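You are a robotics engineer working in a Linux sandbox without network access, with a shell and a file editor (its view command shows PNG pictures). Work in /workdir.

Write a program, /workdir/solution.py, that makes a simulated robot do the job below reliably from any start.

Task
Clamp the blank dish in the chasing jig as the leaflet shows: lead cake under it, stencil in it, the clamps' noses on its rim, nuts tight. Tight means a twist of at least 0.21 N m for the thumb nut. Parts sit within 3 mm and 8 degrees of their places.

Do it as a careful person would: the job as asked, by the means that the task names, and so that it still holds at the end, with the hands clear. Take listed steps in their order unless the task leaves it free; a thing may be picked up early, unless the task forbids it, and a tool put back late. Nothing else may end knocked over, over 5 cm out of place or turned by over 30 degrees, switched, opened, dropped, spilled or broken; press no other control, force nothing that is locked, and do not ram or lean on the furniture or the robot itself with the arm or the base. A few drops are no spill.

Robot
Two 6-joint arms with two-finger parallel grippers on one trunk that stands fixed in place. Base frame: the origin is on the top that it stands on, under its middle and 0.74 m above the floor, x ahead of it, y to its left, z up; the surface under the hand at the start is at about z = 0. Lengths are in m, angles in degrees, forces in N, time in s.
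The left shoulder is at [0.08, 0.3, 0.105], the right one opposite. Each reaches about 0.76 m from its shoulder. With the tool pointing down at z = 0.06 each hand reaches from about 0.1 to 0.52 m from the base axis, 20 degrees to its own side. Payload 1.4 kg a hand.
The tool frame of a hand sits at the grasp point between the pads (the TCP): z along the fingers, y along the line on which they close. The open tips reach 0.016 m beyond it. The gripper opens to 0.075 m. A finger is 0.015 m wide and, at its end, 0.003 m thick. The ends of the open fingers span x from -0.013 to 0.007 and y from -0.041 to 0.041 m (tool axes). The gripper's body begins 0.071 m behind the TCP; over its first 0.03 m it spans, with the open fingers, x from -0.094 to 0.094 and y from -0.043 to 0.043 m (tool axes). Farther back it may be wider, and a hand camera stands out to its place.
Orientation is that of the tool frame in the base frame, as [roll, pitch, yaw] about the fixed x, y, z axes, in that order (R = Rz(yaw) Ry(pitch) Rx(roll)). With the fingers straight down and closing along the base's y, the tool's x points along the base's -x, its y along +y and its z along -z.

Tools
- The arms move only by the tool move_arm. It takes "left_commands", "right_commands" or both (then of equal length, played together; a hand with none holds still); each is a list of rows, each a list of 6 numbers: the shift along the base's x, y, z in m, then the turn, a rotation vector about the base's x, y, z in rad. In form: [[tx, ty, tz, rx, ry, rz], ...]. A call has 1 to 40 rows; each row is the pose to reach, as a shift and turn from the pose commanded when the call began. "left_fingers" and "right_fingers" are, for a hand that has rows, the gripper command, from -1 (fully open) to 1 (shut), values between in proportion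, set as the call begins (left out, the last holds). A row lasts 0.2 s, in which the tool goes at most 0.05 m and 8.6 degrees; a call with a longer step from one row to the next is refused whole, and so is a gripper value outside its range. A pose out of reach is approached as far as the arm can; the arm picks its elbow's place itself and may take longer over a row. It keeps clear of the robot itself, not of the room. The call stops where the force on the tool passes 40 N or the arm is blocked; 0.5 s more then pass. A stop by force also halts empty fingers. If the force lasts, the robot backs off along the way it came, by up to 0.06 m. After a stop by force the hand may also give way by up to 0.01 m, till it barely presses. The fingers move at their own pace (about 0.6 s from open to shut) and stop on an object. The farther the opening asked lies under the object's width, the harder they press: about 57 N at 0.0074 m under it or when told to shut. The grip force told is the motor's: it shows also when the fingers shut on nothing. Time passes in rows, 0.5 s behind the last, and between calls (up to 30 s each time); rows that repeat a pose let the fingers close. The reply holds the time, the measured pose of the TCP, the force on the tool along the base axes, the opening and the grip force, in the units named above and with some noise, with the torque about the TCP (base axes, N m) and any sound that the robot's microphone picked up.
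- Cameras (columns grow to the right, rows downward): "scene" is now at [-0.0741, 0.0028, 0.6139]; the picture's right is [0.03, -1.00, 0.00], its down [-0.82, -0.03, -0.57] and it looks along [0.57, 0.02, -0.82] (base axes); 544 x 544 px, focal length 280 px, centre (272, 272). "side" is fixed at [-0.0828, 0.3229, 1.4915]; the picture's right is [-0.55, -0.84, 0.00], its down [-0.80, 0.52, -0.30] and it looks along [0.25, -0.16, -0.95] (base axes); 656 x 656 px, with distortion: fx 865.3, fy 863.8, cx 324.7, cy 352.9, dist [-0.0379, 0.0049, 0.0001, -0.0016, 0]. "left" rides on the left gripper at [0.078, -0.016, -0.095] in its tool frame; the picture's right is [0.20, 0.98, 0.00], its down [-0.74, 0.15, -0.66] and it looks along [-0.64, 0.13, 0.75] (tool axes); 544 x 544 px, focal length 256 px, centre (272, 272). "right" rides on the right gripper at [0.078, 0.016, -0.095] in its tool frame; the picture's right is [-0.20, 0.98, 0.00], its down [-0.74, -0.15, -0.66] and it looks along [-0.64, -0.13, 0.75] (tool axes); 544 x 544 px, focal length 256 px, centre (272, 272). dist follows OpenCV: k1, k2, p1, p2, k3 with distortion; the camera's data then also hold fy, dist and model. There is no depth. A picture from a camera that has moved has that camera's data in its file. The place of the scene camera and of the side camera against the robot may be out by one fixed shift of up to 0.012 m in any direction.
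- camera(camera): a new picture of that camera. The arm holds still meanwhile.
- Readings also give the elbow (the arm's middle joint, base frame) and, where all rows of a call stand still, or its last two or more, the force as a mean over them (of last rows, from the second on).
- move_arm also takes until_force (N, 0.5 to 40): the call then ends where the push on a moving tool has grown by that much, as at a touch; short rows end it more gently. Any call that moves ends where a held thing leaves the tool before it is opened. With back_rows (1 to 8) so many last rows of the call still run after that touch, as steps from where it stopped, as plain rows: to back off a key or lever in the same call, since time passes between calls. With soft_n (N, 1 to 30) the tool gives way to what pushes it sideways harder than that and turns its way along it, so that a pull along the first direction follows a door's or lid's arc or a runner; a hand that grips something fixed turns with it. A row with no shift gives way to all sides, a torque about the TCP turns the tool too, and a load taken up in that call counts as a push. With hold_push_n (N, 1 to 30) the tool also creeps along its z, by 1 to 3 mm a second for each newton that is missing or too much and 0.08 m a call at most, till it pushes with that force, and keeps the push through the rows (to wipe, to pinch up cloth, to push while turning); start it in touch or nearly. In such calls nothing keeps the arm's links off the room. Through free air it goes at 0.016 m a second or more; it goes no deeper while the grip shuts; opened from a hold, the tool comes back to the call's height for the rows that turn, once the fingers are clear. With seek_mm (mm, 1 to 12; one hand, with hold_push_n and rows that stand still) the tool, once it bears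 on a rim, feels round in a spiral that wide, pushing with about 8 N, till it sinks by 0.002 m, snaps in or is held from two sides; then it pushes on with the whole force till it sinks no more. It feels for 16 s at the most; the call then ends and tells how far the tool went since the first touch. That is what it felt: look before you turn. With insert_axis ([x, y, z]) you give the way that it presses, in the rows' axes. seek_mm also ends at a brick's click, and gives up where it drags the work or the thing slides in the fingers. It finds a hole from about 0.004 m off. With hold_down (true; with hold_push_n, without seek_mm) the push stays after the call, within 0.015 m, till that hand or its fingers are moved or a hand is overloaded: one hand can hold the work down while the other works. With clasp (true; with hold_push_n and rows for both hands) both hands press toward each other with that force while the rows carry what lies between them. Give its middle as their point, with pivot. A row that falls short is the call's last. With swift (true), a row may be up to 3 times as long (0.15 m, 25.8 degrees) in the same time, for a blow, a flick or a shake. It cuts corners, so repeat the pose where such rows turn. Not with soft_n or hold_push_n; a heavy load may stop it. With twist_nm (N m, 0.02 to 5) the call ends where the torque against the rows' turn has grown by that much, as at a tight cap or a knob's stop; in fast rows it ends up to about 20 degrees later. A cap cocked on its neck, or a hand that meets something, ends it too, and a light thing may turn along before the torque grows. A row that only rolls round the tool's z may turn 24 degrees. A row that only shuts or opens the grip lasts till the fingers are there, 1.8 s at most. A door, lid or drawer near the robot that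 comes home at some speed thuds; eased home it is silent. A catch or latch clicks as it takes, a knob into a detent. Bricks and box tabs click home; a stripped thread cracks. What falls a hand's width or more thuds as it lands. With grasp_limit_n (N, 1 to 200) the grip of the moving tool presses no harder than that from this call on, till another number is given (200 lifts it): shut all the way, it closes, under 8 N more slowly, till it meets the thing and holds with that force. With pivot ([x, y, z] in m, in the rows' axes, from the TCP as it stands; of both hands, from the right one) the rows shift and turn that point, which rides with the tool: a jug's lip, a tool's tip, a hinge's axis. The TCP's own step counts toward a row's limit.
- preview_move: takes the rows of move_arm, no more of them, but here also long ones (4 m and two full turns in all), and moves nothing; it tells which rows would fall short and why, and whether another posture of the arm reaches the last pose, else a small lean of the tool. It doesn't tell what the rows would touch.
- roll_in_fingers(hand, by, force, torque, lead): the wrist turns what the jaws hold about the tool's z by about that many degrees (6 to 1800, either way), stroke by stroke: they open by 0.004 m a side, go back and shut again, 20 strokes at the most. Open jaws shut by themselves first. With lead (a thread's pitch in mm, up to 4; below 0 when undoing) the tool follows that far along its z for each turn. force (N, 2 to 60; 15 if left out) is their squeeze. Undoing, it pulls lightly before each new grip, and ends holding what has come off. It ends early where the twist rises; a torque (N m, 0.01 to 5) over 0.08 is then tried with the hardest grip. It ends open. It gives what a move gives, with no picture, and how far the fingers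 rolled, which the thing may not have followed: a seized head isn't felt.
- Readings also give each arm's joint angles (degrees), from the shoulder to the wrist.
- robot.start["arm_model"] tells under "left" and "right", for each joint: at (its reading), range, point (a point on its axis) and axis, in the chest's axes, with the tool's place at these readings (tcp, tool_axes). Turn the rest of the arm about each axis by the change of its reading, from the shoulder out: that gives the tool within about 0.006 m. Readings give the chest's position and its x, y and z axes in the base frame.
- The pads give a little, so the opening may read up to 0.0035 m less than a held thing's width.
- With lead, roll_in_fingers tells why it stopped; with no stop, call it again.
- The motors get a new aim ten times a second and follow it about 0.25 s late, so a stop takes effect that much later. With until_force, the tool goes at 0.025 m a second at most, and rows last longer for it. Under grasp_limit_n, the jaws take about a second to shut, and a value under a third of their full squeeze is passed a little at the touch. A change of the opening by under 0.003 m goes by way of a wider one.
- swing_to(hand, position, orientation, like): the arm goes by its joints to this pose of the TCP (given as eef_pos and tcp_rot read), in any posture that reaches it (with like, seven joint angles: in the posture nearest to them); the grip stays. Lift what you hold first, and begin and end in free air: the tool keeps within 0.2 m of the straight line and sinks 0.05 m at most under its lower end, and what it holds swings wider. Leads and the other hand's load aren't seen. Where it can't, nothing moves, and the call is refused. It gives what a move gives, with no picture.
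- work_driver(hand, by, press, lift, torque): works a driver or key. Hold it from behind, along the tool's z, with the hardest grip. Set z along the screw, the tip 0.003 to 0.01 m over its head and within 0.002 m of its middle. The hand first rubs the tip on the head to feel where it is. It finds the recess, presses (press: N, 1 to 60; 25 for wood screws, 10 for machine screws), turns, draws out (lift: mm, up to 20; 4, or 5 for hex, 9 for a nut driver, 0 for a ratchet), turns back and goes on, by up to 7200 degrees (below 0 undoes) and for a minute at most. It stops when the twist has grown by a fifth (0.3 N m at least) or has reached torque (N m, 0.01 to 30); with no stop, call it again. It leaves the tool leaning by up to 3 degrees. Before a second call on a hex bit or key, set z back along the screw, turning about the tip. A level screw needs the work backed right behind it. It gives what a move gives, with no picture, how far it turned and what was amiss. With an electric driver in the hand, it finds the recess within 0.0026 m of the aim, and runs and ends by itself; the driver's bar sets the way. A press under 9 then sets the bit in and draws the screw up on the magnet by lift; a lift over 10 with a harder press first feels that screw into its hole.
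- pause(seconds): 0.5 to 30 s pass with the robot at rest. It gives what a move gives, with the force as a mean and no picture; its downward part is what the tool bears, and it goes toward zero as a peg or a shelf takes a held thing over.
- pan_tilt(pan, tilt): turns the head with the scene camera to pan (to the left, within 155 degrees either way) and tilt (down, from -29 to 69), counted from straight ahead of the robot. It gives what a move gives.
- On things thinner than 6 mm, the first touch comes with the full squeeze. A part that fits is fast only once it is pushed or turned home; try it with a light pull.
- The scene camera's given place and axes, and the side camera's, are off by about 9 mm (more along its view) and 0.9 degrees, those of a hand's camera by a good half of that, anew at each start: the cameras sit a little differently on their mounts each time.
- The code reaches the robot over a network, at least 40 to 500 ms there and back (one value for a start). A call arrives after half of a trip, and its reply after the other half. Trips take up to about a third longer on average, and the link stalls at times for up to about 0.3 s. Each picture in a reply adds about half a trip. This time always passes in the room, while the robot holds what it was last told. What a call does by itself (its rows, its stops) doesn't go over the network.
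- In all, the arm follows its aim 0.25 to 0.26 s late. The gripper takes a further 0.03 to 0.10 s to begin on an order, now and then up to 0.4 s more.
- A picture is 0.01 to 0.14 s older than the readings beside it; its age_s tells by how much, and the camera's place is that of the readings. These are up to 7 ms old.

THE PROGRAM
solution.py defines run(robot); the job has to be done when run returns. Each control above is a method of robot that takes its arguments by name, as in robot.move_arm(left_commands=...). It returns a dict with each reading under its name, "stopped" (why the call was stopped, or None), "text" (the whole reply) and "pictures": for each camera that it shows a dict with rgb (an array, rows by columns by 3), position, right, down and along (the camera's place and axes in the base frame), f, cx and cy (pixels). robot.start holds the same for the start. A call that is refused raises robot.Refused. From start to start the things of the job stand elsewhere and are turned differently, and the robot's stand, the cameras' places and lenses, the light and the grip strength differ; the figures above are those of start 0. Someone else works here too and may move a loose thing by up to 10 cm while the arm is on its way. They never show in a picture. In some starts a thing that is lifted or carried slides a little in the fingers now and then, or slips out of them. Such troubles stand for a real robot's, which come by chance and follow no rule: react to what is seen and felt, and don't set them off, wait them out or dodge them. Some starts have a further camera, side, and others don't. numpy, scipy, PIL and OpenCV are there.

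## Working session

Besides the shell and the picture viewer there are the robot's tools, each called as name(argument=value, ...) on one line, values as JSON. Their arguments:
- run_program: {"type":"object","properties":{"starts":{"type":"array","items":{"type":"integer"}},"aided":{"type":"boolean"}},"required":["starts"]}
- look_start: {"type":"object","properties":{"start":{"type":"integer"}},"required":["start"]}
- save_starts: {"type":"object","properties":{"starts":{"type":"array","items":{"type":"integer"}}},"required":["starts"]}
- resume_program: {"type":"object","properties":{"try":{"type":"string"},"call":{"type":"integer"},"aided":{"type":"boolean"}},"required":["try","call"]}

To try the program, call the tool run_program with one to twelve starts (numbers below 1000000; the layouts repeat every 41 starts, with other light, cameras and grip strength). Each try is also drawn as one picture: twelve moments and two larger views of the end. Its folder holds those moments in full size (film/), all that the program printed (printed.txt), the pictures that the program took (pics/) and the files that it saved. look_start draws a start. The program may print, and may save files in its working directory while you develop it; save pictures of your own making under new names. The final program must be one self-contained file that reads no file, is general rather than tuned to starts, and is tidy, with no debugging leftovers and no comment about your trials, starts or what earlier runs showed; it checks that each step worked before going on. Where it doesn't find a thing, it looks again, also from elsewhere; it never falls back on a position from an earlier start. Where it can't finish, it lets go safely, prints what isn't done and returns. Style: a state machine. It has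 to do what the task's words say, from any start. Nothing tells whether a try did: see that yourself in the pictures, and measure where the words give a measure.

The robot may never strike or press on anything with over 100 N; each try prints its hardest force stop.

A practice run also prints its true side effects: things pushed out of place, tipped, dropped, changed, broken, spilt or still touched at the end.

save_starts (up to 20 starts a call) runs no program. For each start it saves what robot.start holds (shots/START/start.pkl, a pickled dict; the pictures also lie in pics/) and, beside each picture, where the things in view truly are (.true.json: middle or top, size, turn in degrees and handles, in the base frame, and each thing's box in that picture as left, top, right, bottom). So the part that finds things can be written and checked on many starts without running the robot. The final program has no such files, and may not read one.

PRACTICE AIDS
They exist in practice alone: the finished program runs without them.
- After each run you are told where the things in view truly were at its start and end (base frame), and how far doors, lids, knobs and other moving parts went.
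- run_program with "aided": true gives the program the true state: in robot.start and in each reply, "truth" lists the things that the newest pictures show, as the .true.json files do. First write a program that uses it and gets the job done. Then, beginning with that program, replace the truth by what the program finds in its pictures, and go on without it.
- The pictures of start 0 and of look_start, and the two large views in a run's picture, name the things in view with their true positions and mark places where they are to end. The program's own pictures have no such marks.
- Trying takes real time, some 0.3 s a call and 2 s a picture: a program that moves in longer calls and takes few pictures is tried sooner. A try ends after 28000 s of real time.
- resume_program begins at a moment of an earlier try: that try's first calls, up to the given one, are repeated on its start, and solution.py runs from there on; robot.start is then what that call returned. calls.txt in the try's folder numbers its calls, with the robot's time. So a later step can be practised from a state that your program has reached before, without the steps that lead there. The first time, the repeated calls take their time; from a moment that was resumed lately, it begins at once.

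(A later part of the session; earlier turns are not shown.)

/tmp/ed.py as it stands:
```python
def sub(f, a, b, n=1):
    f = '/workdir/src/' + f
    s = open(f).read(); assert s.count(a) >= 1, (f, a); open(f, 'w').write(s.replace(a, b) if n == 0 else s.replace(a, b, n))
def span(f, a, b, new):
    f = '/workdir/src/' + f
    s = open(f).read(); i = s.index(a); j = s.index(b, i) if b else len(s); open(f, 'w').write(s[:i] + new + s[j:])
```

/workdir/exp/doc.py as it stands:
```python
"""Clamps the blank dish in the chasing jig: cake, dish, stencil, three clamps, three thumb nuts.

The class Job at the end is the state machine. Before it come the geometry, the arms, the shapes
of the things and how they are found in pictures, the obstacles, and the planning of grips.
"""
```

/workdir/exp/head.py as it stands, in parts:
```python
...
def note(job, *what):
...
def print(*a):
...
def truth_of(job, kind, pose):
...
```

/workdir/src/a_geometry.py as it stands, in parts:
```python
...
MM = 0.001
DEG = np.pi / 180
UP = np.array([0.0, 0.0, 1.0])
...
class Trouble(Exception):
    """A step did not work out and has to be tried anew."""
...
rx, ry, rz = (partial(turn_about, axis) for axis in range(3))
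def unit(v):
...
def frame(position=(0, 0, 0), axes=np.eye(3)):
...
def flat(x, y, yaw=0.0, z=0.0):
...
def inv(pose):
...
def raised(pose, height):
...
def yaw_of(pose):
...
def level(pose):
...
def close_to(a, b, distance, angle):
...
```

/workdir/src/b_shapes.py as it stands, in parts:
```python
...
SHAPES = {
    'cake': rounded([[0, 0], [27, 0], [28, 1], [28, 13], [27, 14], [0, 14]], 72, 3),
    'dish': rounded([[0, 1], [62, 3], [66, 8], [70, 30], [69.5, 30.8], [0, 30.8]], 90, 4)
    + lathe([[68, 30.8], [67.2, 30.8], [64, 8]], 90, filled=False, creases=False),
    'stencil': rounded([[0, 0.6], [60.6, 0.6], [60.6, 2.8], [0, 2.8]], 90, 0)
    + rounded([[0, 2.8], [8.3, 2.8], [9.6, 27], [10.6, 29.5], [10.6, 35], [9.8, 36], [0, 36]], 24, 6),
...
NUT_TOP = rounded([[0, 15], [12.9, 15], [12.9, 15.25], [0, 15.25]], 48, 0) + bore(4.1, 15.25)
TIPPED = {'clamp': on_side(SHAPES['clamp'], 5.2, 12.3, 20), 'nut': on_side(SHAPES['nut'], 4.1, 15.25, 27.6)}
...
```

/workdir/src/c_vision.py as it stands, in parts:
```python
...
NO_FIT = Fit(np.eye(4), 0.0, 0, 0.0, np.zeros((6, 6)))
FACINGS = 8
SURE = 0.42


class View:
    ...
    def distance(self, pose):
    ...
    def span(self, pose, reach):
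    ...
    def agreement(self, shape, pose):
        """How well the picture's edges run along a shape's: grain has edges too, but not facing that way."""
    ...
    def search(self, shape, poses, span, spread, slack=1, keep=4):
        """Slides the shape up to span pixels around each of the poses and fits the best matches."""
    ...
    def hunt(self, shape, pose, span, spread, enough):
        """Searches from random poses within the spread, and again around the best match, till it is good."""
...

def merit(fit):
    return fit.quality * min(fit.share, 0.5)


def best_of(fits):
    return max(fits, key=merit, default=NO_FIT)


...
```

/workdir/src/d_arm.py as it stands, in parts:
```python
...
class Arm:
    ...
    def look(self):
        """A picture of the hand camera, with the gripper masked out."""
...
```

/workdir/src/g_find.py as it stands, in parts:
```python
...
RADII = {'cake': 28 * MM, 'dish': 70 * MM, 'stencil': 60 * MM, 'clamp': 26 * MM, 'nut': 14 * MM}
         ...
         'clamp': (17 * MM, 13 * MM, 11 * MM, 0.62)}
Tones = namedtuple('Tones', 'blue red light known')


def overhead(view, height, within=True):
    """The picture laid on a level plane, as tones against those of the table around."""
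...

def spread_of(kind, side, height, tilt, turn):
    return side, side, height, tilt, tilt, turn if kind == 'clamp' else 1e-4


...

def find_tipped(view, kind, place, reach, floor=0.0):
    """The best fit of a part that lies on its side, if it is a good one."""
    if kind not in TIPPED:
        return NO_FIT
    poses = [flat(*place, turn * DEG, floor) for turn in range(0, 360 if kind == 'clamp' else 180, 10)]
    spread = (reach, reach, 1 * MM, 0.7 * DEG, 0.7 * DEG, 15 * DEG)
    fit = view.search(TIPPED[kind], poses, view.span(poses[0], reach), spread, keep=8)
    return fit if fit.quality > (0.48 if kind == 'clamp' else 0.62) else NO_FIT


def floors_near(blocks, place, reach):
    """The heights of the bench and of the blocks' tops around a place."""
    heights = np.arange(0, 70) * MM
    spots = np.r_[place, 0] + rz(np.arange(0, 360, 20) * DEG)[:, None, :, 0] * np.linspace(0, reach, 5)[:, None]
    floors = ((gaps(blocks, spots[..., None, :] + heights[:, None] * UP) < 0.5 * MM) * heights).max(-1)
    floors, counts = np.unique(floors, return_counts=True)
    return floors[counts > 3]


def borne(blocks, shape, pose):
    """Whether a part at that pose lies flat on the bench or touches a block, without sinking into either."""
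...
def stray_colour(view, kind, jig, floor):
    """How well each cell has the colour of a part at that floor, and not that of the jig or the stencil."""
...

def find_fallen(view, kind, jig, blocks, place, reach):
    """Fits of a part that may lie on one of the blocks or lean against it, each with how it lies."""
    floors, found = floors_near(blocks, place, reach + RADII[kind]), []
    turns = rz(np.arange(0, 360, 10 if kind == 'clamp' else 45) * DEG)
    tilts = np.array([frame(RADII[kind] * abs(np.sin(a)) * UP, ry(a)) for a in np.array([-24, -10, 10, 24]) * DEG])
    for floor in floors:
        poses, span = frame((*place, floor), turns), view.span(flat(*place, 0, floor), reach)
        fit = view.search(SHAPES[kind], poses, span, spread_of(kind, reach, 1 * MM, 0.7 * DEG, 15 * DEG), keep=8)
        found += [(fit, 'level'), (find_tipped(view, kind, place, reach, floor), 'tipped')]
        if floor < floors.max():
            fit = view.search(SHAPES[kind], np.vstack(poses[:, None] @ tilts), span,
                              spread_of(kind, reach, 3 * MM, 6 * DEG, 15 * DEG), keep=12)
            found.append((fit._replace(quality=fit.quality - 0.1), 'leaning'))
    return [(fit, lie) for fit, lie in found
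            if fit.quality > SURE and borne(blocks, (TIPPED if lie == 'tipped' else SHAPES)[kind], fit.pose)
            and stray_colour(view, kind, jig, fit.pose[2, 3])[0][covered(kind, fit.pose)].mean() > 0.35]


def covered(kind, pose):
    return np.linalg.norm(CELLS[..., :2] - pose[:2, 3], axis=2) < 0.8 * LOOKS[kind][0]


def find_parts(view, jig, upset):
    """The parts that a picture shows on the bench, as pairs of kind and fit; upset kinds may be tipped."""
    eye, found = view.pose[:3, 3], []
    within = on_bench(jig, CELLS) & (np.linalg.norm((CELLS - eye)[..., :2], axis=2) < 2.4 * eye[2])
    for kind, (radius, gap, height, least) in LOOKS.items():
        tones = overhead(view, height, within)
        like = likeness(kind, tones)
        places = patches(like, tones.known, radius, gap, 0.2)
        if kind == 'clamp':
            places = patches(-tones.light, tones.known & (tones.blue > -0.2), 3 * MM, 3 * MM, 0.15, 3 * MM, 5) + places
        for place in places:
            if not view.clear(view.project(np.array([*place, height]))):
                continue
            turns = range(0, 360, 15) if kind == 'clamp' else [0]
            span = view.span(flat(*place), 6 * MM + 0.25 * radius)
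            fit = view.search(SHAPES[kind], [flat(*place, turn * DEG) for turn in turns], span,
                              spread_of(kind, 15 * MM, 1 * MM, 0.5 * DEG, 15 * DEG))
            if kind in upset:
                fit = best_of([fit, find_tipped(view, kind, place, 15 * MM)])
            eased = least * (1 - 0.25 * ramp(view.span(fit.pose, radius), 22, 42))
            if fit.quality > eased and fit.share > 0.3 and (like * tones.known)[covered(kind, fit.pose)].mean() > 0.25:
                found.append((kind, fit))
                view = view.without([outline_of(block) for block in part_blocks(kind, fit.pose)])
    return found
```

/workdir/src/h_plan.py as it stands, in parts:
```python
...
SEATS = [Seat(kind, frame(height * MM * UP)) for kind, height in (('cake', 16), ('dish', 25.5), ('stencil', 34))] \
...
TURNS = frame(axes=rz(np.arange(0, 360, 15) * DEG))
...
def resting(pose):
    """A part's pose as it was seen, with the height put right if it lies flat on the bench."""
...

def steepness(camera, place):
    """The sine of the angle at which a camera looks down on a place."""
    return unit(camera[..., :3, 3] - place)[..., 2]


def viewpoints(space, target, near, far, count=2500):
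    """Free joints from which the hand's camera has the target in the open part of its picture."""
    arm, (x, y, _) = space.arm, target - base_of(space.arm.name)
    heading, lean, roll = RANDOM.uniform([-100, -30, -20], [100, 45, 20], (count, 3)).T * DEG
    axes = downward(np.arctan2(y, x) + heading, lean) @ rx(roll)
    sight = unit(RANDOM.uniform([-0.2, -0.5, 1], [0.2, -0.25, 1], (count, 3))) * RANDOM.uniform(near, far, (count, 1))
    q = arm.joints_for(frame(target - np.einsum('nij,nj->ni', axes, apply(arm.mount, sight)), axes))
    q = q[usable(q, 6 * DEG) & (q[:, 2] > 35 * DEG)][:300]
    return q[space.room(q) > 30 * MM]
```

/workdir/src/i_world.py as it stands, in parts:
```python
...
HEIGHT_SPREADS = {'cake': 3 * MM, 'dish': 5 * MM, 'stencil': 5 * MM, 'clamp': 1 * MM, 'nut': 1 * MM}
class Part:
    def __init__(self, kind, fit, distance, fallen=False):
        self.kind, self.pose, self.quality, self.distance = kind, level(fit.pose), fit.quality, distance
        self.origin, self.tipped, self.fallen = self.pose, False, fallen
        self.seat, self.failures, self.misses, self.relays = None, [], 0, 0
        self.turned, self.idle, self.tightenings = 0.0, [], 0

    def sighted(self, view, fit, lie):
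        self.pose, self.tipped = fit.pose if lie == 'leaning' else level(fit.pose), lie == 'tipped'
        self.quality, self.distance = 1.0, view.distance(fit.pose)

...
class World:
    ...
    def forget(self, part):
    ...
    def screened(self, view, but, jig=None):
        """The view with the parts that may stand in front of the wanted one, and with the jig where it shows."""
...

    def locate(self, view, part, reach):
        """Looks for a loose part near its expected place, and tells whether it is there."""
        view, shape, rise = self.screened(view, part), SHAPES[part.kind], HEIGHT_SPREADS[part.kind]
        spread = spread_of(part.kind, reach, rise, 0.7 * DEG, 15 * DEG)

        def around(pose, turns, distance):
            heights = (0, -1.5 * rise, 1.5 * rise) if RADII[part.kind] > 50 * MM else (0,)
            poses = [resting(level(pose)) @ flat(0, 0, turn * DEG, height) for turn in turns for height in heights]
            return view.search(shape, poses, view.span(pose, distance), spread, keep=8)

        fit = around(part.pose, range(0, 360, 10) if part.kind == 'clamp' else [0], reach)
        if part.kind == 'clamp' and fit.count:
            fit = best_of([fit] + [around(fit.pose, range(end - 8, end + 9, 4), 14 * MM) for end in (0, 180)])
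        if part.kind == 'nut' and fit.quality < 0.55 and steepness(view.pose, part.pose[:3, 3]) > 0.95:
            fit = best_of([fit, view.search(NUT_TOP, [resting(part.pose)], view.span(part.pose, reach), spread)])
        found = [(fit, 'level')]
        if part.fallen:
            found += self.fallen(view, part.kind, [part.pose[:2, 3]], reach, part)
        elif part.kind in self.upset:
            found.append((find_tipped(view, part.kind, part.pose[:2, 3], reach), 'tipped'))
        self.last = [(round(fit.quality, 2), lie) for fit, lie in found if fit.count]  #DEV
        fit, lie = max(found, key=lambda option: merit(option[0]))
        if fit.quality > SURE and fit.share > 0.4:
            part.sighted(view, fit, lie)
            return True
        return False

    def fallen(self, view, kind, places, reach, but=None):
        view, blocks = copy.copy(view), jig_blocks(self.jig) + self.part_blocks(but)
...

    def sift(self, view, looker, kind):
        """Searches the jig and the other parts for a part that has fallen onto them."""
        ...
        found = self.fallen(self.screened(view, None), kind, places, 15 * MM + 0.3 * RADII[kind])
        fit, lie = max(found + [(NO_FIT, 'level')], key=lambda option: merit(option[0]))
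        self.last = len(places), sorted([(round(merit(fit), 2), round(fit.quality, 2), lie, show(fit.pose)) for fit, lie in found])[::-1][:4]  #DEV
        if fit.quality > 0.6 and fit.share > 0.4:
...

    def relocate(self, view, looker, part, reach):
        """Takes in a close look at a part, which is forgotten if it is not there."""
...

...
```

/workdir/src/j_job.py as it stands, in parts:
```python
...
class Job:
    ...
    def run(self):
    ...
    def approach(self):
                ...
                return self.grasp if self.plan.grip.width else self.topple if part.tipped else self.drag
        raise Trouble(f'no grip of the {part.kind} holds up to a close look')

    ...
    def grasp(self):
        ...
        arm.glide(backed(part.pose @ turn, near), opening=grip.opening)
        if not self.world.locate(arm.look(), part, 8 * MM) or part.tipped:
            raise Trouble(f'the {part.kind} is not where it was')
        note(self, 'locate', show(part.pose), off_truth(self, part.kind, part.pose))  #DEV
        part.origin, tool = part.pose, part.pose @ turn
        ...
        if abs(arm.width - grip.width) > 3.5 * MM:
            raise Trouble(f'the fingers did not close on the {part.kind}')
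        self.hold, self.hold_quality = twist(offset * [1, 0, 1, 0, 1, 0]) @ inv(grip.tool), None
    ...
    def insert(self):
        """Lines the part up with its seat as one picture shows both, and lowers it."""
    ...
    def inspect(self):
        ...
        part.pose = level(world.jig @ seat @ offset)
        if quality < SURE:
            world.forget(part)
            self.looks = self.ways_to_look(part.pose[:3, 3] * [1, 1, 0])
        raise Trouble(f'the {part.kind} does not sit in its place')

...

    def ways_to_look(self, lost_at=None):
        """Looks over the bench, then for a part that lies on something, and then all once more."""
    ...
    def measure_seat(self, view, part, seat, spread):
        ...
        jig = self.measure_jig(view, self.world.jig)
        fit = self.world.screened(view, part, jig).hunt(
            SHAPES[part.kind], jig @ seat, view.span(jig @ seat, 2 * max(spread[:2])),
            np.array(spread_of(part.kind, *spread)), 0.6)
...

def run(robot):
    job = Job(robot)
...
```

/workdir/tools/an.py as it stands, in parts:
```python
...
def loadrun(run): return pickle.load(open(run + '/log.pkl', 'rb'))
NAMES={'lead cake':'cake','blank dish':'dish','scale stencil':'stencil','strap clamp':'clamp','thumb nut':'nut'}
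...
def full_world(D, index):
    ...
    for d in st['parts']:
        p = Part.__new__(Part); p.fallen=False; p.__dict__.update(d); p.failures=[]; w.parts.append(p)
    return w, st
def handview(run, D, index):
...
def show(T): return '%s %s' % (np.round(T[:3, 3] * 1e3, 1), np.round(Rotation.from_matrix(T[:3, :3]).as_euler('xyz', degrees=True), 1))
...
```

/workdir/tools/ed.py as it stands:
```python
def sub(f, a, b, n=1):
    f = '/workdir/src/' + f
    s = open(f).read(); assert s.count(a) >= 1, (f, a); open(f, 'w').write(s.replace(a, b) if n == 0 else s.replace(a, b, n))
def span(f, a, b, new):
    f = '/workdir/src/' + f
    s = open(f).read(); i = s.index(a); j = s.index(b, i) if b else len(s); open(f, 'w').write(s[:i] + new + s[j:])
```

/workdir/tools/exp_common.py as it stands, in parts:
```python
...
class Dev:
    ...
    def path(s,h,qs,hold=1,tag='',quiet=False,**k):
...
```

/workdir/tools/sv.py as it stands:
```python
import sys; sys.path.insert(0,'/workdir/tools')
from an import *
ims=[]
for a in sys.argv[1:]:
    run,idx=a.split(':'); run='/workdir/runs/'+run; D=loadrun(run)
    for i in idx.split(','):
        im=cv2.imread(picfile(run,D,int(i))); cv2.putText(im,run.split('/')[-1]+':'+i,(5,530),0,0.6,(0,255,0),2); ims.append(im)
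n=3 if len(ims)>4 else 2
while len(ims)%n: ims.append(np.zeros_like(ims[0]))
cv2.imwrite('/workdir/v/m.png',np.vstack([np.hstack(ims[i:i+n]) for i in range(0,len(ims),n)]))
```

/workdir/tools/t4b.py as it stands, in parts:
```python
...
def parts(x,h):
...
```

```bash
cd /workdir && python3 - <<'P'
import sys; sys.path.insert(0,'tools')
from ed import *
sub('c_vision.py', "FACINGS = 8\nSURE = 0.42\n", "FACINGS = 8\n")
sub('c_vision.py', """def merit(fit):
    return fit.quality * min(fit.share, 0.5)


def best_of(fits):
    return max(fits, key=merit, default=NO_FIT)
""", """def best_of(fits):
    return max(fits, key=lambda fit: fit.quality * min(fit.share, 0.5), default=NO_FIT)
""")
sub('g_find.py', """Tones = namedtuple('Tones', 'blue red light known')
""", """Tones = namedtuple('Tones', 'blue red light known')
Sighting = namedtuple('Sighting', 'score fit lie')
SURE = 0.42
""")
span('g_find.py', 'def find_tipped', 'def floors_near', '''def judged(view, shape, fit, lie='level'):
    """A fit with how clearly the picture shows it, and with how the part lies: level, tipped or leaning."""
    score = 0.3 * fit.quality + 0.7 * view.agreement(shape, fit.pose) if fit.share > 0.4 else 0.0
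    return Sighting(score - 0.06 * (lie == 'leaning'), fit, lie)


def clearest(sightings):
    return max(sightings, key=lambda sighting: sighting.score, default=Sighting(0.0, NO_FIT, 'level'))


def find_level(view, kind, pose, reach, rise):
    """The sightings of a part that lies level near the pose; of a clamp, one for each way round."""
    shape, spread = SHAPES[kind], spread_of(kind, reach, rise, 0.7 * DEG, 15 * DEG)
    heights = (0, -1.5 * rise, 1.5 * rise) if RADII[kind] > 50 * MM else (0,)

    def around(middle, turns, distance):
        poses = [raised(flat(*middle[:2, 3], yaw_of(middle) + turn * DEG), pose[2, 3] + height)
                 for turn in turns for height in heights]
        return view.search(shape, poses, view.span(middle, distance), spread, keep=8)

    fits = [around(pose, range(0, 360, 10) if kind == 'clamp' else [0], reach)]
    if kind == 'clamp' and fits[0].count:
        fits += [around(fits[0].pose, range(end - 8, end + 9, 4), 14 * MM) for end in (0, 180)]
    found = [judged(view, shape, fit) for fit in fits]
    if kind == 'nut' and fits[0].quality < 0.55 and steepness(view.pose, pose[:3, 3]) > 0.95:
        found.append(judged(view, NUT_TOP, view.search(NUT_TOP, [pose], view.span(pose, reach), spread)))
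    return found


def find_tipped(view, kind, place, reach, floor=0.0):
    """The sighting of a part that lies on its side, if there is a clear one."""
    if kind not in TIPPED:
        return []
    poses = [flat(*place, turn * DEG, floor) for turn in range(0, 360 if kind == 'clamp' else 180, 10)]
    spread = (reach, reach, 1 * MM, 0.7 * DEG, 0.7 * DEG, 15 * DEG)
    fit = view.search(TIPPED[kind], poses, view.span(poses[0], reach), spread, keep=8)
    sighting = judged(view, TIPPED[kind], fit, 'tipped')
    return [sighting] if sighting.score > (0.58 if kind == 'clamp' else 0.66) else []


''')
span('g_find.py', 'def find_fallen', 'def covered', '''def find_fallen(view, kind, jig, blocks, place, reach):
    """The sightings of a part that may lie on one of the blocks or lean against it."""
    floors, found = floors_near(blocks, place, reach + RADII[kind]), []
    turns = rz(np.arange(0, 360, 10 if kind == 'clamp' else 45) * DEG)
    tilts = np.array([frame(RADII[kind] * abs(np.sin(a)) * UP, ry(a)) for a in np.array([-27, -11, 11, 27]) * DEG])
    for floor in floors:
        pose = flat(*place, 0, floor)
        found += find_level(view, kind, pose, reach, 1 * MM) + find_tipped(view, kind, place, reach, floor)
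        if floor < floors.max():
            fit = view.search(SHAPES[kind], np.vstack(pose @ frame(axes=turns)[:, None] @ tilts), view.span(pose, reach),
                              spread_of(kind, reach, 3 * MM, 6 * DEG, 15 * DEG), keep=12)
            found.append(judged(view, SHAPES[kind], fit, 'leaning'))
    return [Sighting(score, fit, lie) for score, fit, lie in found
            if score > 0.5 and borne(blocks, (TIPPED if lie == 'tipped' else SHAPES)[kind], fit.pose)
            and stray_colour(view, kind, jig, fit.pose[2, 3])[0][covered(kind, fit.pose)].mean() > 0.35]


''')
sub('g_find.py', "fit = best_of([fit, find_tipped(view, kind, place, 15 * MM)])", "fit = best_of([fit] + [sighting.fit for sighting in find_tipped(view, kind, place, 15 * MM)])")
sub('g_find.py', "def spread_of(", '''def steepness(camera, place):
    """The sine of the angle at which a camera looks down on a place."""
    return unit(camera[..., :3, 3] - place)[..., 2]


def spread_of(''')
span('h_plan.py', 'def steepness', 'def viewpoints', '')
span('i_world.py', "    def locate(", "    def fallen(", '''    def locate(self, view, part, reach):
        """Looks for a loose part near its expected place, and tells whether it is there."""
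        view, kind, place, found = self.screened(view, part), part.kind, part.pose[:2, 3], []
        if part.fallen:
            found = self.fallen(view, kind, [place], reach, part)
        elif kind in self.upset:
            found = find_tipped(view, kind, place, reach)
        found = found if found and part.fallen else found + find_level(view, kind, resting(level(part.pose)), reach, HEIGHT_SPREADS[kind])
        self.last = sorted([(round(float(s.score), 2), round(s.fit.quality, 2), s.lie) for s in found])[::-1][:4]  #DEV
        if clearest(found).score > SURE:
            part.sighted(view, clearest(found))
        return clearest(found).score > SURE

''')
span('i_world.py', "        fit, lie = max(found + [(NO_FIT", "    def relocate", '''        self.last = len(places), sorted([(round(float(s.score), 2), round(s.fit.quality, 2), s.lie, show(s.fit.pose)) for s in found])[::-1][:4]  #DEV
        if clearest(found).score > 0.6:
            self.parts.append(Part(kind, NO_FIT, 0, fallen=True))
            self.parts[-1].sighted(view, clearest(found))

''')
sub('i_world.py', """    def sighted(self, view, fit, lie):
""", """    def sighted(self, view, sighting):
        _, fit, lie = sighting
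""")
sub('i_world.py', "self.seat, self.failures, self.misses, self.relays = None, [], 0, 0", "self.seat, self.failures, self.misses, self.relays, self.doubts = None, [], 0, 0, 0")
sub('j_job.py', "raise Trouble(f'no grip of the {part.kind} holds up to a close look')", "self.doubt(f'no grip of the {part.kind} holds up to a close look')")
sub('j_job.py', """        if not self.world.locate(arm.look(), part, 8 * MM) or part.tipped:
            raise Trouble(f'the {part.kind} is not where it was')
""", """        there = self.world.locate(arm.look(), part, 8 * MM)
        if not there or part.tipped or not close_to(part.pose @ turn, self.plan.tool, 20 * MM, 30 * DEG):
            self.doubt(f'the {part.kind} is not where it was')
""")
sub('j_job.py', "raise Trouble(f'the fingers did not close on the {part.kind}')", "self.doubt(f'the fingers did not close on the {part.kind}')")
sub('j_job.py', """        if quality < SURE:
            world.forget(part)
            self.looks = self.ways_to_look(part.pose[:3, 3] * [1, 1, 0])
""", """        if quality < SURE:
            self.lose(part)
""")
sub('j_job.py', """    def ways_to_look(""", '''    def doubt(self, why):
        """Gives up on a grip; a part that time and again is not where it seems to be is looked for anew."""
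        self.part.doubts += 1
        if self.part.doubts > 2:
            self.lose(self.part)
        raise Trouble(why)

    def lose(self, part):
        self.world.forget(part)
        self.looks = self.ways_to_look(part.pose[:3, 3] * [1, 1, 0])

    def ways_to_look(''')
span('j_job.py', "        fit = self.world.screened(view, part, jig).hunt(\n", "def run(robot)", '''        view, shape = self.world.screened(view, part, jig), SHAPES[part.kind]
        fit = view.hunt(shape, jig @ seat, view.span(jig @ seat, 2 * max(spread[:2])),
                        np.array(spread_of(part.kind, *spread)), 0.6)
        pose = max(fit.pose @ TURNS[::12] if part.kind == 'clamp' else [fit.pose], key=partial(view.agreement, shape))
        note(self, 'seated', show(inv(jig @ seat) @ pose), round(fit.quality, 2), fit.count, truth_of(self, part.kind, part.pose))  #DEV
        return inv(jig @ seat) @ pose, fit.quality


''')
P
sed -n '/^class Part/,/^class World/p;/def locate/,/def relocate/p' src/i_world.py; sed -i 's/p.fallen=False;/p.fallen=False; p.doubts=0;/' tools/an.py
```

```text
class Part:
    def __init__(self, kind, fit, distance, fallen=False):
        self.kind, self.pose, self.quality, self.distance = kind, level(fit.pose), fit.quality, distance
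        self.origin, self.tipped, self.fallen = self.pose, False, fallen
        self.seat, self.failures, self.misses, self.relays, self.doubts = None, [], 0, 0, 0
        self.turned, self.idle, self.tightenings = 0.0, [], 0

    def sighted(self, view, sighting):
        _, fit, lie = sighting
        self.pose, self.tipped = fit.pose if lie == 'leaning' else level(fit.pose), lie == 'tipped'
        self.quality, self.distance = 1.0, view.distance(fit.pose)

    @property
    def worth(self):
        return self.quality * RADII[self.kind] ** 0.5 / (0.5 + self.distance)


class World:
    def locate(self, view, part, reach):
        """Looks for a loose part near its expected place, and tells whether it is there."""
        view, kind, place, found = self.screened(view, part), part.kind, part.pose[:2, 3], []
        if part.fallen:
            found = self.fallen(view, kind, [place], reach, part)
        elif kind in self.upset:
            found = find_tipped(view, kind, place, reach)
        found = found if found and part.fallen else found + find_level(view, kind, resting(level(part.pose)), reach, HEIGHT_SPREADS[kind])
        self.last = sorted([(round(float(s.score), 2), round(s.fit.quality, 2), s.lie) for s in found])[::-1][:4]  #DEV
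        if clearest(found).score > SURE:
            part.sighted(view, clearest(found))
        return clearest(found).score > SURE

    def fallen(self, view, kind, places, reach, but=None):
        view, blocks = copy.copy(view), jig_blocks(self.jig) + self.part_blocks(but)
        view.screens = view.screens + JIG.moved(self.jig).solids
        return [option for place in places for option in find_fallen(view, kind, self.jig, blocks, place, reach)]

    def sift(self, view, looker, kind):
        """Searches the jig and the other parts for a part that has fallen onto them."""
        known = [block for part in self.parts if RADII[part.kind] < 50 * MM for block in part_blocks(part.kind, part.pose)]
        bare = view.without([outline_of(block) for block in known + leaflet_blocks(self.leaflet) + self.limbs(looker)])
        near = gaps(jig_blocks(self.jig) + self.part_blocks(), CELLS[::4, ::4]) < RADII[kind] + 10 * MM
        near = np.kron(near, np.ones((4, 4), bool)) & (np.linalg.norm(CELLS - view.pose[:3, 3], axis=2) < 0.42)
        like, seen = stray_colour(bare, kind, self.jig, PLATE_TOP)
        places = patches(like, seen & near, *LOOKS[kind][:2], 0.15)
        found = self.fallen(self.screened(view, None), kind, places, 15 * MM + 0.3 * RADII[kind])
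        self.last = len(places), sorted([(round(float(s.score), 2), round(s.fit.quality, 2), s.lie, show(s.fit.pose)) for s in found])[::-1][:4]  #DEV
        if clearest(found).score > 0.6:
            self.parts.append(Part(kind, NO_FIT, 0, fallen=True))
            self.parts[-1].sighted(view, clearest(found))

    def relocate(self, view, looker, part, reach):
```

```bash
cd /workdir && python3 - <<'P'
import sys; sys.path.insert(0,'tools')
from ed import *
span('i_world.py', "        view, kind, place, found = self.screened", "        self.last = sorted", '''        view, kind, place = self.screened(view, part), part.kind, part.pose[:2, 3]
        if part.fallen:
            found = self.fallen(view, kind, [place], reach, part)
        else:
            found = find_level(view, kind, resting(level(part.pose)), reach, HEIGHT_SPREADS[kind])
            found += find_tipped(view, kind, place, reach) if kind in self.upset else []
''')
span('i_world.py', "        _, fit, lie = sighting", "    @property\n    def worth", '''        pose, lie = sighting.fit.pose, sighting.lie
        if lie != 'leaning':
            pose, self.fallen = level(pose), self.fallen and pose[2, 3] > 5 * MM
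        elif self.kind != 'clamp':
            pose = pose @ flat(0, 0, -yaw_of(pose))
        self.pose, self.tipped, self.quality, self.distance = pose, lie == 'tipped', 1.0, view.distance(pose)

''')
P
cat > tools/fs2.py <<'P'
import sys,re; sys.path.insert(0,'tools')
from an import *
import time
for a in sys.argv[1:]:
    run,idx=a.split(':'); run='runs/'+run; D=loadrun(run)
    for i in map(int,idx.split(',')):
        w,st=full_world(D,i-1); view=handview(run,D,i); kind=SEATS[st['step']].kind
        T=[t for t in view.truth if NAMES.get(t['name'])==kind and 0.012<t['centre'][2]<0.058]
        w.parts=[p for p in w.parts if (p.seat is not None and p.distance<1) or p.kind!=kind]
        t0=time.process_time(); w.sift(view,[a for a in w.arms if a.name==view.name][0],kind)
        print(run[5:],i,kind,'%.0fs'%(time.process_time()-t0),'true',[(np.round(np.array(t['centre'])*1e3).tolist(),t['tilt'],round(view.distance(frame(t['centre'])),2)) for t in T],'\n    ',w.last[0],*[(s,q,l,re.sub(r' +',' ',p)) for s,q,l,p in w.last[1][:3]],flush=True)
P
export OMP_NUM_THREADS=1 OPENBLAS_NUM_THREADS=1; (timeout 500 python3 tools/fs2.py 026_start2:192,194,244,246,248,250 026_start12:281,285,287,293,295 026_start22:281,293,295,297 > v/a.txt 2>&1 &  timeout 500 python3 tools/fs2.py 026_start22:328,330,332,334,402,404,406,408,410,433 026_start24:216,254,257,259 > v/b.txt 2>&1; wait); cat v/a.txt v/b.txt
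```

```text
026_start2 192 clamp 28s true [([259.0, -322.0, 22.0], 0, np.float64(0.2)), ([226.0, -358.0, 26.0], 90, np.float64(0.19))] 
     7 (0.86, 0.88, 'level', '[ 260.2 -319.3 13.3] [ 0.3 -0.1 74. ]') (0.85, 0.87, 'level', '[ 260.2 -319.3 13.2] [ 0.2 -0. 73.9]') (0.7, 0.63, 'tipped', '[ 295.5 -375.8 14. ] [ -0. -0. -24.6]')
026_start2 194 clamp 35s true [([259.0, -322.0, 22.0], 0, np.float64(0.23)), ([226.0, -358.0, 26.0], 90, np.float64(0.22))] 
     8 (0.85, 0.85, 'level', '[ 257.6 -320.2 13.9] [-0. -0. 74.2]') (0.85, 0.85, 'level', '[ 257.6 -320.2 13.9] [-0. -0. 74.1]') (0.78, 0.84, 'leaning', '[ 258.2 -319.9 14.2] [-3. -3.3 75.5]')
026_start2 244 clamp 24s true [([241.0, -352.0, 19.0], 30, np.float64(0.24))] 
     7
026_start2 246 clamp 20s true [([241.0, -352.0, 19.0], 30, np.float64(0.2))] 
     6 (0.7, 0.8, 'leaning', '[ 466. -294.2 13.9] [ 2.5 34.1 11. ]') (0.52, 0.61, 'leaning', '[ 278.3 -363.6 32.4] [ 3.4 26.8 -28.4]') (0.5, 0.42, 'level', '[ 237.3 -352.9 13.7] [-0. -0. 70.1]')
026_start2 248 clamp 29s true [([241.0, -352.0, 19.0], 30, np.float64(0.23))] 
     8
026_start2 250 clamp 20s true [([241.0, -352.0, 19.0], 30, np.float64(0.24))] 
     6
026_start12 281 clamp 25s true [([344.0, 236.0, 22.0], 180, np.float64(0.29))] 
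     6 (0.81, 0.87, 'leaning', '[440.5 365.8 22.3] [ 3.4 35.8 9.9]') (0.64, 0.74, 'tipped', '[184.9 388.2 0. ] [ 0.1 0. 90.3]') (0.62, 0.69, 'leaning', '[464.1 356.9 11.9] [ -3.4 26.9 -36.1]')
026_start12 285 clamp 36s true [([344.0, 236.0, 22.0], 180, np.float64(0.23))] 
     6
026_start12 287 clamp 28s true [([344.0, 236.0, 22.0], 180, np.float64(0.31))] 
     7
026_start12 293 clamp 29s true [([344.0, 236.0, 22.0], 180, np.float64(0.22))] 
     5
026_start12 295 clamp 31s true [([344.0, 236.0, 22.0], 180, np.float64(0.3))] 
     8
026_start22 281 clamp 25s true [([336.0, 240.0, 26.0], 90, np.float64(0.25))] 
     7 (0.76, 0.62, 'tipped', '[341.5 236.6 13.8] [ 0.1 -0. 138.9]') (0.61, 0.56, 'tipped', '[330.4 240.1 36. ] [ 0.1 0. 139.7]') (0.5, 0.42, 'level', '[509. 328.3 -0. ] [ 0.1 0. 104.5]')
026_start22 293 clamp 19s true [([342.0, 247.0, 26.0], 90, np.float64(0.19))] 
     5 (0.79, 0.57, 'tipped', '[344.8 246.7 13.1] [ -0.4 -0.1 155.2]')
026_start22 295 clamp 36s true [([342.0, 247.0, 26.0], 90, np.float64(0.26))] 
     6
026_start22 297 clamp 30s true [([342.0, 247.0, 26.0], 90, np.float64(0.26))] 
     8
026_start22 328 clamp 36s true [([342.0, 247.0, 26.0], 90, np.float64(0.22)), ([240.0, 324.0, 22.0], 0, np.float64(0.21))] 
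     8 (0.88, 0.87, 'level', '[242.3 323.8 13.3] [-0. -0. 71.]') (0.88, 0.85, 'level', '[242.3 323.8 13.2] [-0. -0. 71.]') (0.73, 0.51, 'tipped', '[344.6 245.2 13.7] [ -0.1 0. 156.5]')
026_start22 330 clamp 33s true [([342.0, 247.0, 26.0], 90, np.float64(0.21)), ([240.0, 324.0, 22.0], 0, np.float64(0.23))] 
     8 (0.7, 0.65, 'tipped', '[345. 246.4 13.7] [ -0. 0. 155.6]') (0.61, 0.57, 'tipped', '[270.5 236.4 14. ] [ 0.4 0. -38.8]') (0.53, 0.45, 'level', '[291.3 226.6 14. ] [ -0. 0. -27.2]')
026_start22 332 clamp 17s true [([342.0, 247.0, 26.0], 90, np.float64(0.21)), ([240.0, 324.0, 22.0], 0, np.float64(0.22))] 
     6
026_start22 334 clamp 26s true [([342.0, 247.0, 26.0], 90, np.float64(0.24)), ([240.0, 324.0, 22.0], 0, np.float64(0.23))] 
     7 (0.88, 0.91, 'level', '[242.9 323.3 13.2] [-0. 0.1 71.9]') (0.88, 0.9, 'level', '[242.9 323.3 13.2] [-0. 0.1 71.9]') (0.74, 0.6, 'tipped', '[344.9 245. 13.8] [ 0.1 0.1 156.7]')
026_start22 402 nut 13s true [([379.0, 313.0, 50.0], 90, np.float64(0.24)), ([344.0, 281.0, 52.0], 47, np.float64(0.21))] 
     7 (0.51, 0.67, 'leaning', '[348.7 281.5 40.4] [ 1.9 9.6 -90. ]')
026_start22 404 nut 7s true [([379.0, 313.0, 50.0], 90, np.float64(0.22)), ([344.0, 281.0, 52.0], 47, np.float64(0.2))] 
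     5 (0.53, 0.58, 'leaning', '[387.2 316.3 34.2] [ 2.2 -10.5 -45. ]')
026_start22 406 nut 5s true [([379.0, 313.0, 50.0], 90, np.float64(0.18)), ([344.0, 281.0, 52.0], 47, np.float64(0.17))] 
     2
026_start22 408 nut 17s true [([379.0, 313.0, 50.0], 90, np.float64(0.23)), ([344.0, 281.0, 52.0], 47, np.float64(0.21))] 
     7 (0.74, 0.79, 'leaning', '[375.5 396.2 37.7] [-6.9 43.7 43.8]')
026_start22 410 nut 15s true [([379.0, 313.0, 50.0], 90, np.float64(0.26)), ([344.0, 281.0, 52.0], 47, np.float64(0.24))] 
     6 (0.52, 0.61, 'leaning', '[341. 281.3 50.9] [ -7.8 -15.8 134.2]')
026_start22 433 nut 8s true [([385.0, 309.0, 52.0], 60, np.float64(0.19)), ([344.0, 281.0, 52.0], 47, np.float64(0.17))] 
     5 (0.69, 0.77, 'tipped', '[293. 297.9 13.9] [ 0. -0. 121.]')
026_start24 216 clamp 38s true [([290.0, 49.0, 54.0], 26, np.float64(0.23)), ([304.0, -5.0, 53.0], 25, np.float64(0.25))] 
     8 (0.72, 0.86, 'leaning', '[288.8 50.7 48.7] [ 13.4 -20.9 108.7]') (0.66, 0.56, 'level', '[286. 130.2 14. ] [-0.3 0. 25.5]')
026_start24 254 clamp 21s true [([290.0, 49.0, 54.0], 26, np.float64(0.2)), ([304.0, -5.0, 53.0], 25, np.float64(0.16))] 
     8
026_start24 257 clamp 24s true [([290.0, 49.0, 54.0], 26, np.float64(0.23)), ([304.0, -5.0, 53.0], 25, np.float64(0.26))] 
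     5
026_start24 259 clamp 47s true [([290.0, 49.0, 54.0], 26, np.float64(0.21)), ([304.0, -5.0, 53.0], 25, np.float64(0.23))] 
     8 (0.76, 0.78, 'leaning', '[313.3 -17.1 30.5] [-8.4 30.2 46. ]') (0.76, 0.78, 'leaning', '[312.8 -16.7 30.7] [-7.4 30.7 44.5]') (0.72, 0.76, 'level', '[314. -8.7 32.9] [ 0. -0. -108.2]')
```

```bash
cd /workdir && python3 tools/sv.py 026_start12:285,293 026_start2:246,248
```

```text
(no output)
```

View /workdir/v/m.png

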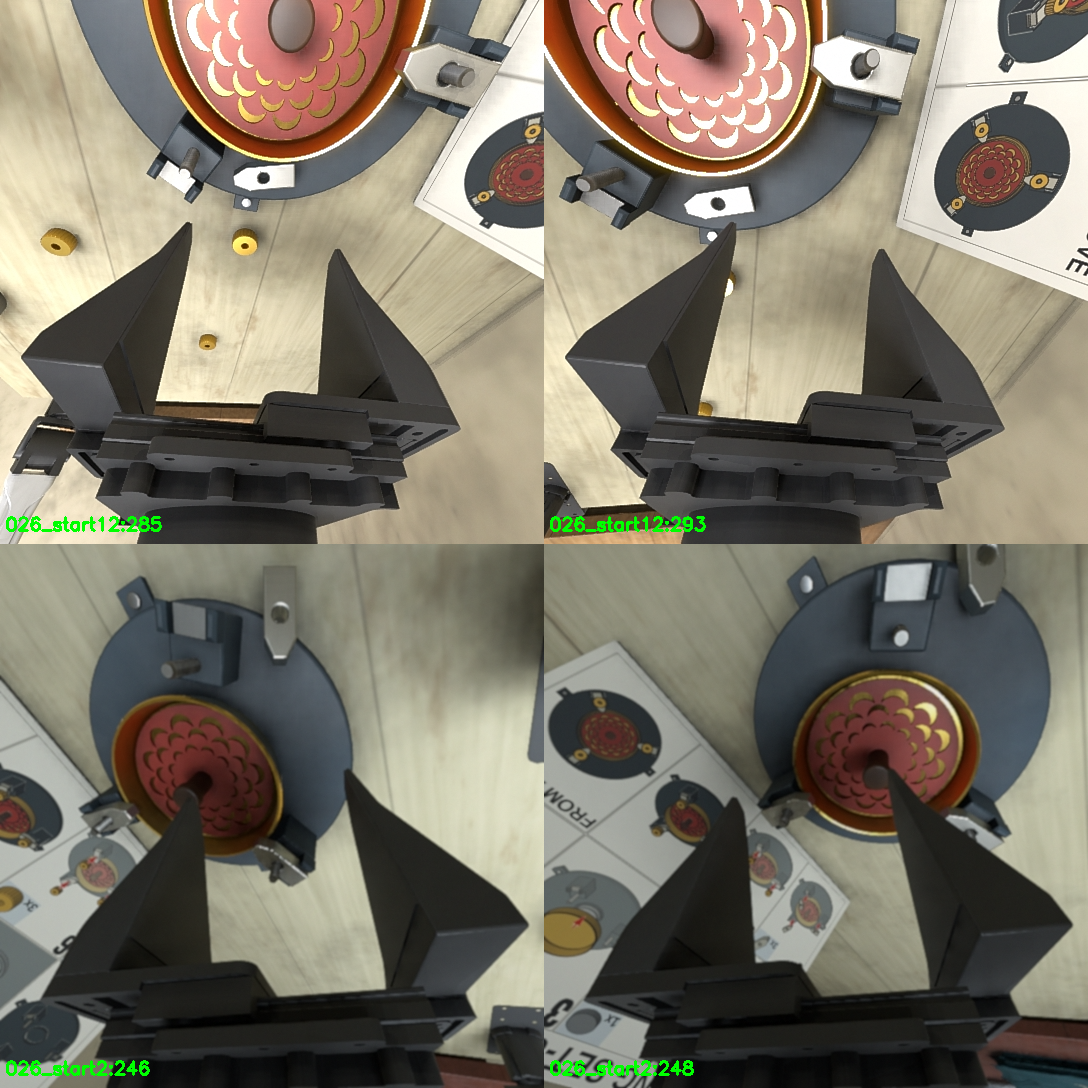

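```bash
cd /workdir && ls && wc -l src/*.py && cat mk.sh mkfinal.sh
```

```text
__pycache__
exp
mk.sh
mkfinal.sh
old
pics
runs
shots
solution.py
src
start0
tools
v
   113 src/a_geometry.py
   194 src/b_shapes.py
   185 src/c_vision.py
   328 src/d_arm.py
    41 src/e_calib.py
   139 src/f_space.py
   202 src/g_find.py
   241 src/h_plan.py
   135 src/i_world.py
   595 src/j_job.py
  2173 total
#!/bin/bash
cd /workdir; cat src/[a-z]_*.py exp/head.py "$@" > solution.py; python3 -m py_compile solution.py
#!/bin/bash
cd /workdir; (cat exp/doc.py; cat src/[a-z]_*.py | grep -v '#DEV$') > solution.py
python3 - <<'P'
import re, ast
s = open('/workdir/solution.py').read().rstrip('\n') + '\n'
open('/workdir/solution.py', 'w').write(s)
ast.parse(s)
for w in ('note', 'show', 'VERBOSE', 'SHORT', 'TORQUES', 'VIEWS', r'self\.last', 'DEV', 'pickle', 'truth', r'open\(', r'\.index\b', r'\.log\b'):
    for m in re.finditer(r'^.*\b' + w + r'.*$', s, re.M):
        if w not in ('show',) or 'show(' in m[0]: print(w, '|', m[0][:150])
names = re.findall(r'^(?:def|class) (\w+)|^    def (\w+)', s, re.M)
for n in {a or b for a, b in names} | set(re.findall(r'\b[A-Z][A-Z_]{2,}\b', s)):
    if len(re.findall(r'\b' + n + r'\b', s)) < 2 and not n.startswith('__'): print('unused', n)
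print(len(s.splitlines()), 'lines; longest', max(map(len, s.splitlines())))
P
```

```bash
cd /workdir && cat src/i_world.py
```

```text
# ---------------------------------------------------------------- what is known

# Only a large part shows how far away it is, and so how high it lies.
HEIGHT_SPREADS = {'cake': 3 * MM, 'dish': 5 * MM, 'stencil': 5 * MM, 'clamp': 1 * MM, 'nut': 1 * MM}


class Part:
    def __init__(self, kind, fit, distance, fallen=False):
        self.kind, self.pose, self.quality, self.distance = kind, level(fit.pose), fit.quality, distance
        self.origin, self.tipped, self.fallen = self.pose, False, fallen
        self.seat, self.failures, self.misses, self.relays, self.doubts = None, [], 0, 0, 0
        self.turned, self.idle, self.tightenings = 0.0, [], 0

    def sighted(self, view, sighting):
        pose, lie = sighting.fit.pose, sighting.lie
        if lie != 'leaning':
            pose, self.fallen = level(pose), self.fallen and pose[2, 3] > 5 * MM
        elif self.kind != 'clamp':
            pose = pose @ flat(0, 0, -yaw_of(pose))
        self.pose, self.tipped, self.quality, self.distance = pose, lie == 'tipped', 1.0, view.distance(pose)

    @property
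    def worth(self):
        return self.quality * RADII[self.kind] ** 0.5 / (0.5 + self.distance)


class World:
    """The places of the jig, the leaflet and the parts, as last seen."""

    def __init__(self, arms):
        self.arms, self.parts, self.upset = arms, [], set()
        self.jig = self.leaflet = None
        self.parking = {arm: arm.joints for arm in arms}

    def fixtures(self):
        blocks = MAST + BASES
        if self.jig is not None:
            blocks += jig_blocks(self.jig) + [slab(self.jig, (425, 900), (-2000, 2000), (0, 2000))]
        return blocks + (leaflet_blocks(self.leaflet) if self.leaflet is not None else [])

    def part_blocks(self, but=None):
        return [block for part in self.parts if part is not but for block in part_blocks(part.kind, resting(part.pose))]

    def blocks(self, but=None, mover=None):
        """The obstacles for an arm, with the other one parked."""
        blocks = self.fixtures() + self.part_blocks(but) + [HEAD]
        for arm in self.arms:
            if mover not in (None, arm):
                blocks += [block._replace(radius=block.radius + SELF_MARGIN, half=block.half + SELF_MARGIN * UP)
                           for block in arm_blocks(arm.name, self.parking[arm])]
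        return blocks

    def limbs(self, but=None):
        return [block for arm in self.arms if arm is not but for block in arm_blocks(arm.name, inverse(arm.name, arm.pose))]

    def loose(self, kind):
        return [part for part in self.parts if part.kind == kind and part.seat is None]

    def seated(self, index):
        return next((part for part in self.parts if part.seat == index), None)

    def lacks(self, kind):
        return sum(part.kind == kind for part in self.parts) < sum(seat.kind == kind for seat in SEATS)

    def forget(self, part):
        self.parts = [other for other in self.parts if other is not part]

    def screened(self, view, but, jig=None):
        """The view with the parts that may stand in front of the wanted one, and with the jig where it shows."""
        view, shift = copy.copy(view), np.eye(4) if jig is None else jig @ inv(self.jig)
        for part in self.parts:
            if part is not but and (part.distance < 0.3 or part.kind == 'dish'):
                view.screens = view.screens + SCREENS[part.kind].moved(shift @ part.pose).solids
        if jig is not None:
            view.screens = view.screens + JIG.moved(jig).solids
        return view

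    def locate(self, view, part, reach):
        """Looks for a loose part near its expected place, and tells whether it is there."""
        view, kind, place = self.screened(view, part), part.kind, part.pose[:2, 3]
        if part.fallen:
            found = self.fallen(view, kind, [place], reach, part)
        else:
            found = find_level(view, kind, resting(level(part.pose)), reach, HEIGHT_SPREADS[kind])
            found += find_tipped(view, kind, place, reach) if kind in self.upset else []
        self.last = sorted([(round(float(s.score), 2), round(s.fit.quality, 2), s.lie) for s in found])[::-1][:4]  #DEV
        if clearest(found).score > SURE:
            part.sighted(view, clearest(found))
        return clearest(found).score > SURE

    def fallen(self, view, kind, places, reach, but=None):
        view, blocks = copy.copy(view), jig_blocks(self.jig) + self.part_blocks(but)
        view.screens = view.screens + JIG.moved(self.jig).solids
        return [option for place in places for option in find_fallen(view, kind, self.jig, blocks, place, reach)]

    def sift(self, view, looker, kind):
        """Searches the jig and the other parts for a part that has fallen onto them."""
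        known = [block for part in self.parts if RADII[part.kind] < 50 * MM for block in part_blocks(part.kind, part.pose)]
        bare = view.without([outline_of(block) for block in known + leaflet_blocks(self.leaflet) + self.limbs(looker)])
        near = gaps(jig_blocks(self.jig) + self.part_blocks(), CELLS[::4, ::4]) < RADII[kind] + 10 * MM
        near = np.kron(near, np.ones((4, 4), bool)) & (np.linalg.norm(CELLS - view.pose[:3, 3], axis=2) < 0.42)
        like, seen = stray_colour(bare, kind, self.jig, PLATE_TOP)
        places = patches(like, seen & near, *LOOKS[kind][:2], 0.15)
        found = self.fallen(self.screened(view, None), kind, places, 15 * MM + 0.3 * RADII[kind])
        self.last = len(places), sorted([(round(float(s.score), 2), round(s.fit.quality, 2), s.lie, show(s.fit.pose)) for s in found])[::-1][:4]  #DEV
        if clearest(found).score > 0.6:
            self.parts.append(Part(kind, NO_FIT, 0, fallen=True))
            self.parts[-1].sighted(view, clearest(found))

    def relocate(self, view, looker, part, reach):
        """Takes in a close look at a part, which is forgotten if it is not there."""
        there = self.locate(view, part, reach)
        if not there:
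            self.forget(part)
        self.take_in(view, looker, part)
        return there

    def take_in(self, view, looker=None, keep=None):
        """Brings the loose parts up to date with a picture, unless they were seen from nearer by."""
        view = view.without([outline_of(block) for block in self.fixtures() + self.limbs(looker)])
        for part in list(self.parts):
            if part.seat is None and part is not keep and view.distance(part.pose) < min(part.distance, 0.25):
                shape = SHAPES[part.kind]
                seen = len(self.screened(view, part).edges(shape, part.pose)[0])
                if seen > 0.85 * len(shape.seen_from((inv(part.pose) @ view.pose)[:3, 3])) \
                        and not self.locate(view, part, 25 * MM):
                    self.forget(part)
        for kind, fit in find_parts(view, self.jig, self.upset):
            new = Part(kind, fit, view.distance(fit.pose))
            same = [part for part in self.parts if apart(part.pose, fit.pose) < max(RADII[kind], RADII[part.kind])
                    + 0.03 * max(new.distance, part.distance) * (part.kind == kind)]
            if all(part is not keep and part.seat is None and new.worth > part.worth for part in same):
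                self.parts = [part for part in self.parts if part not in same] + [new]
```

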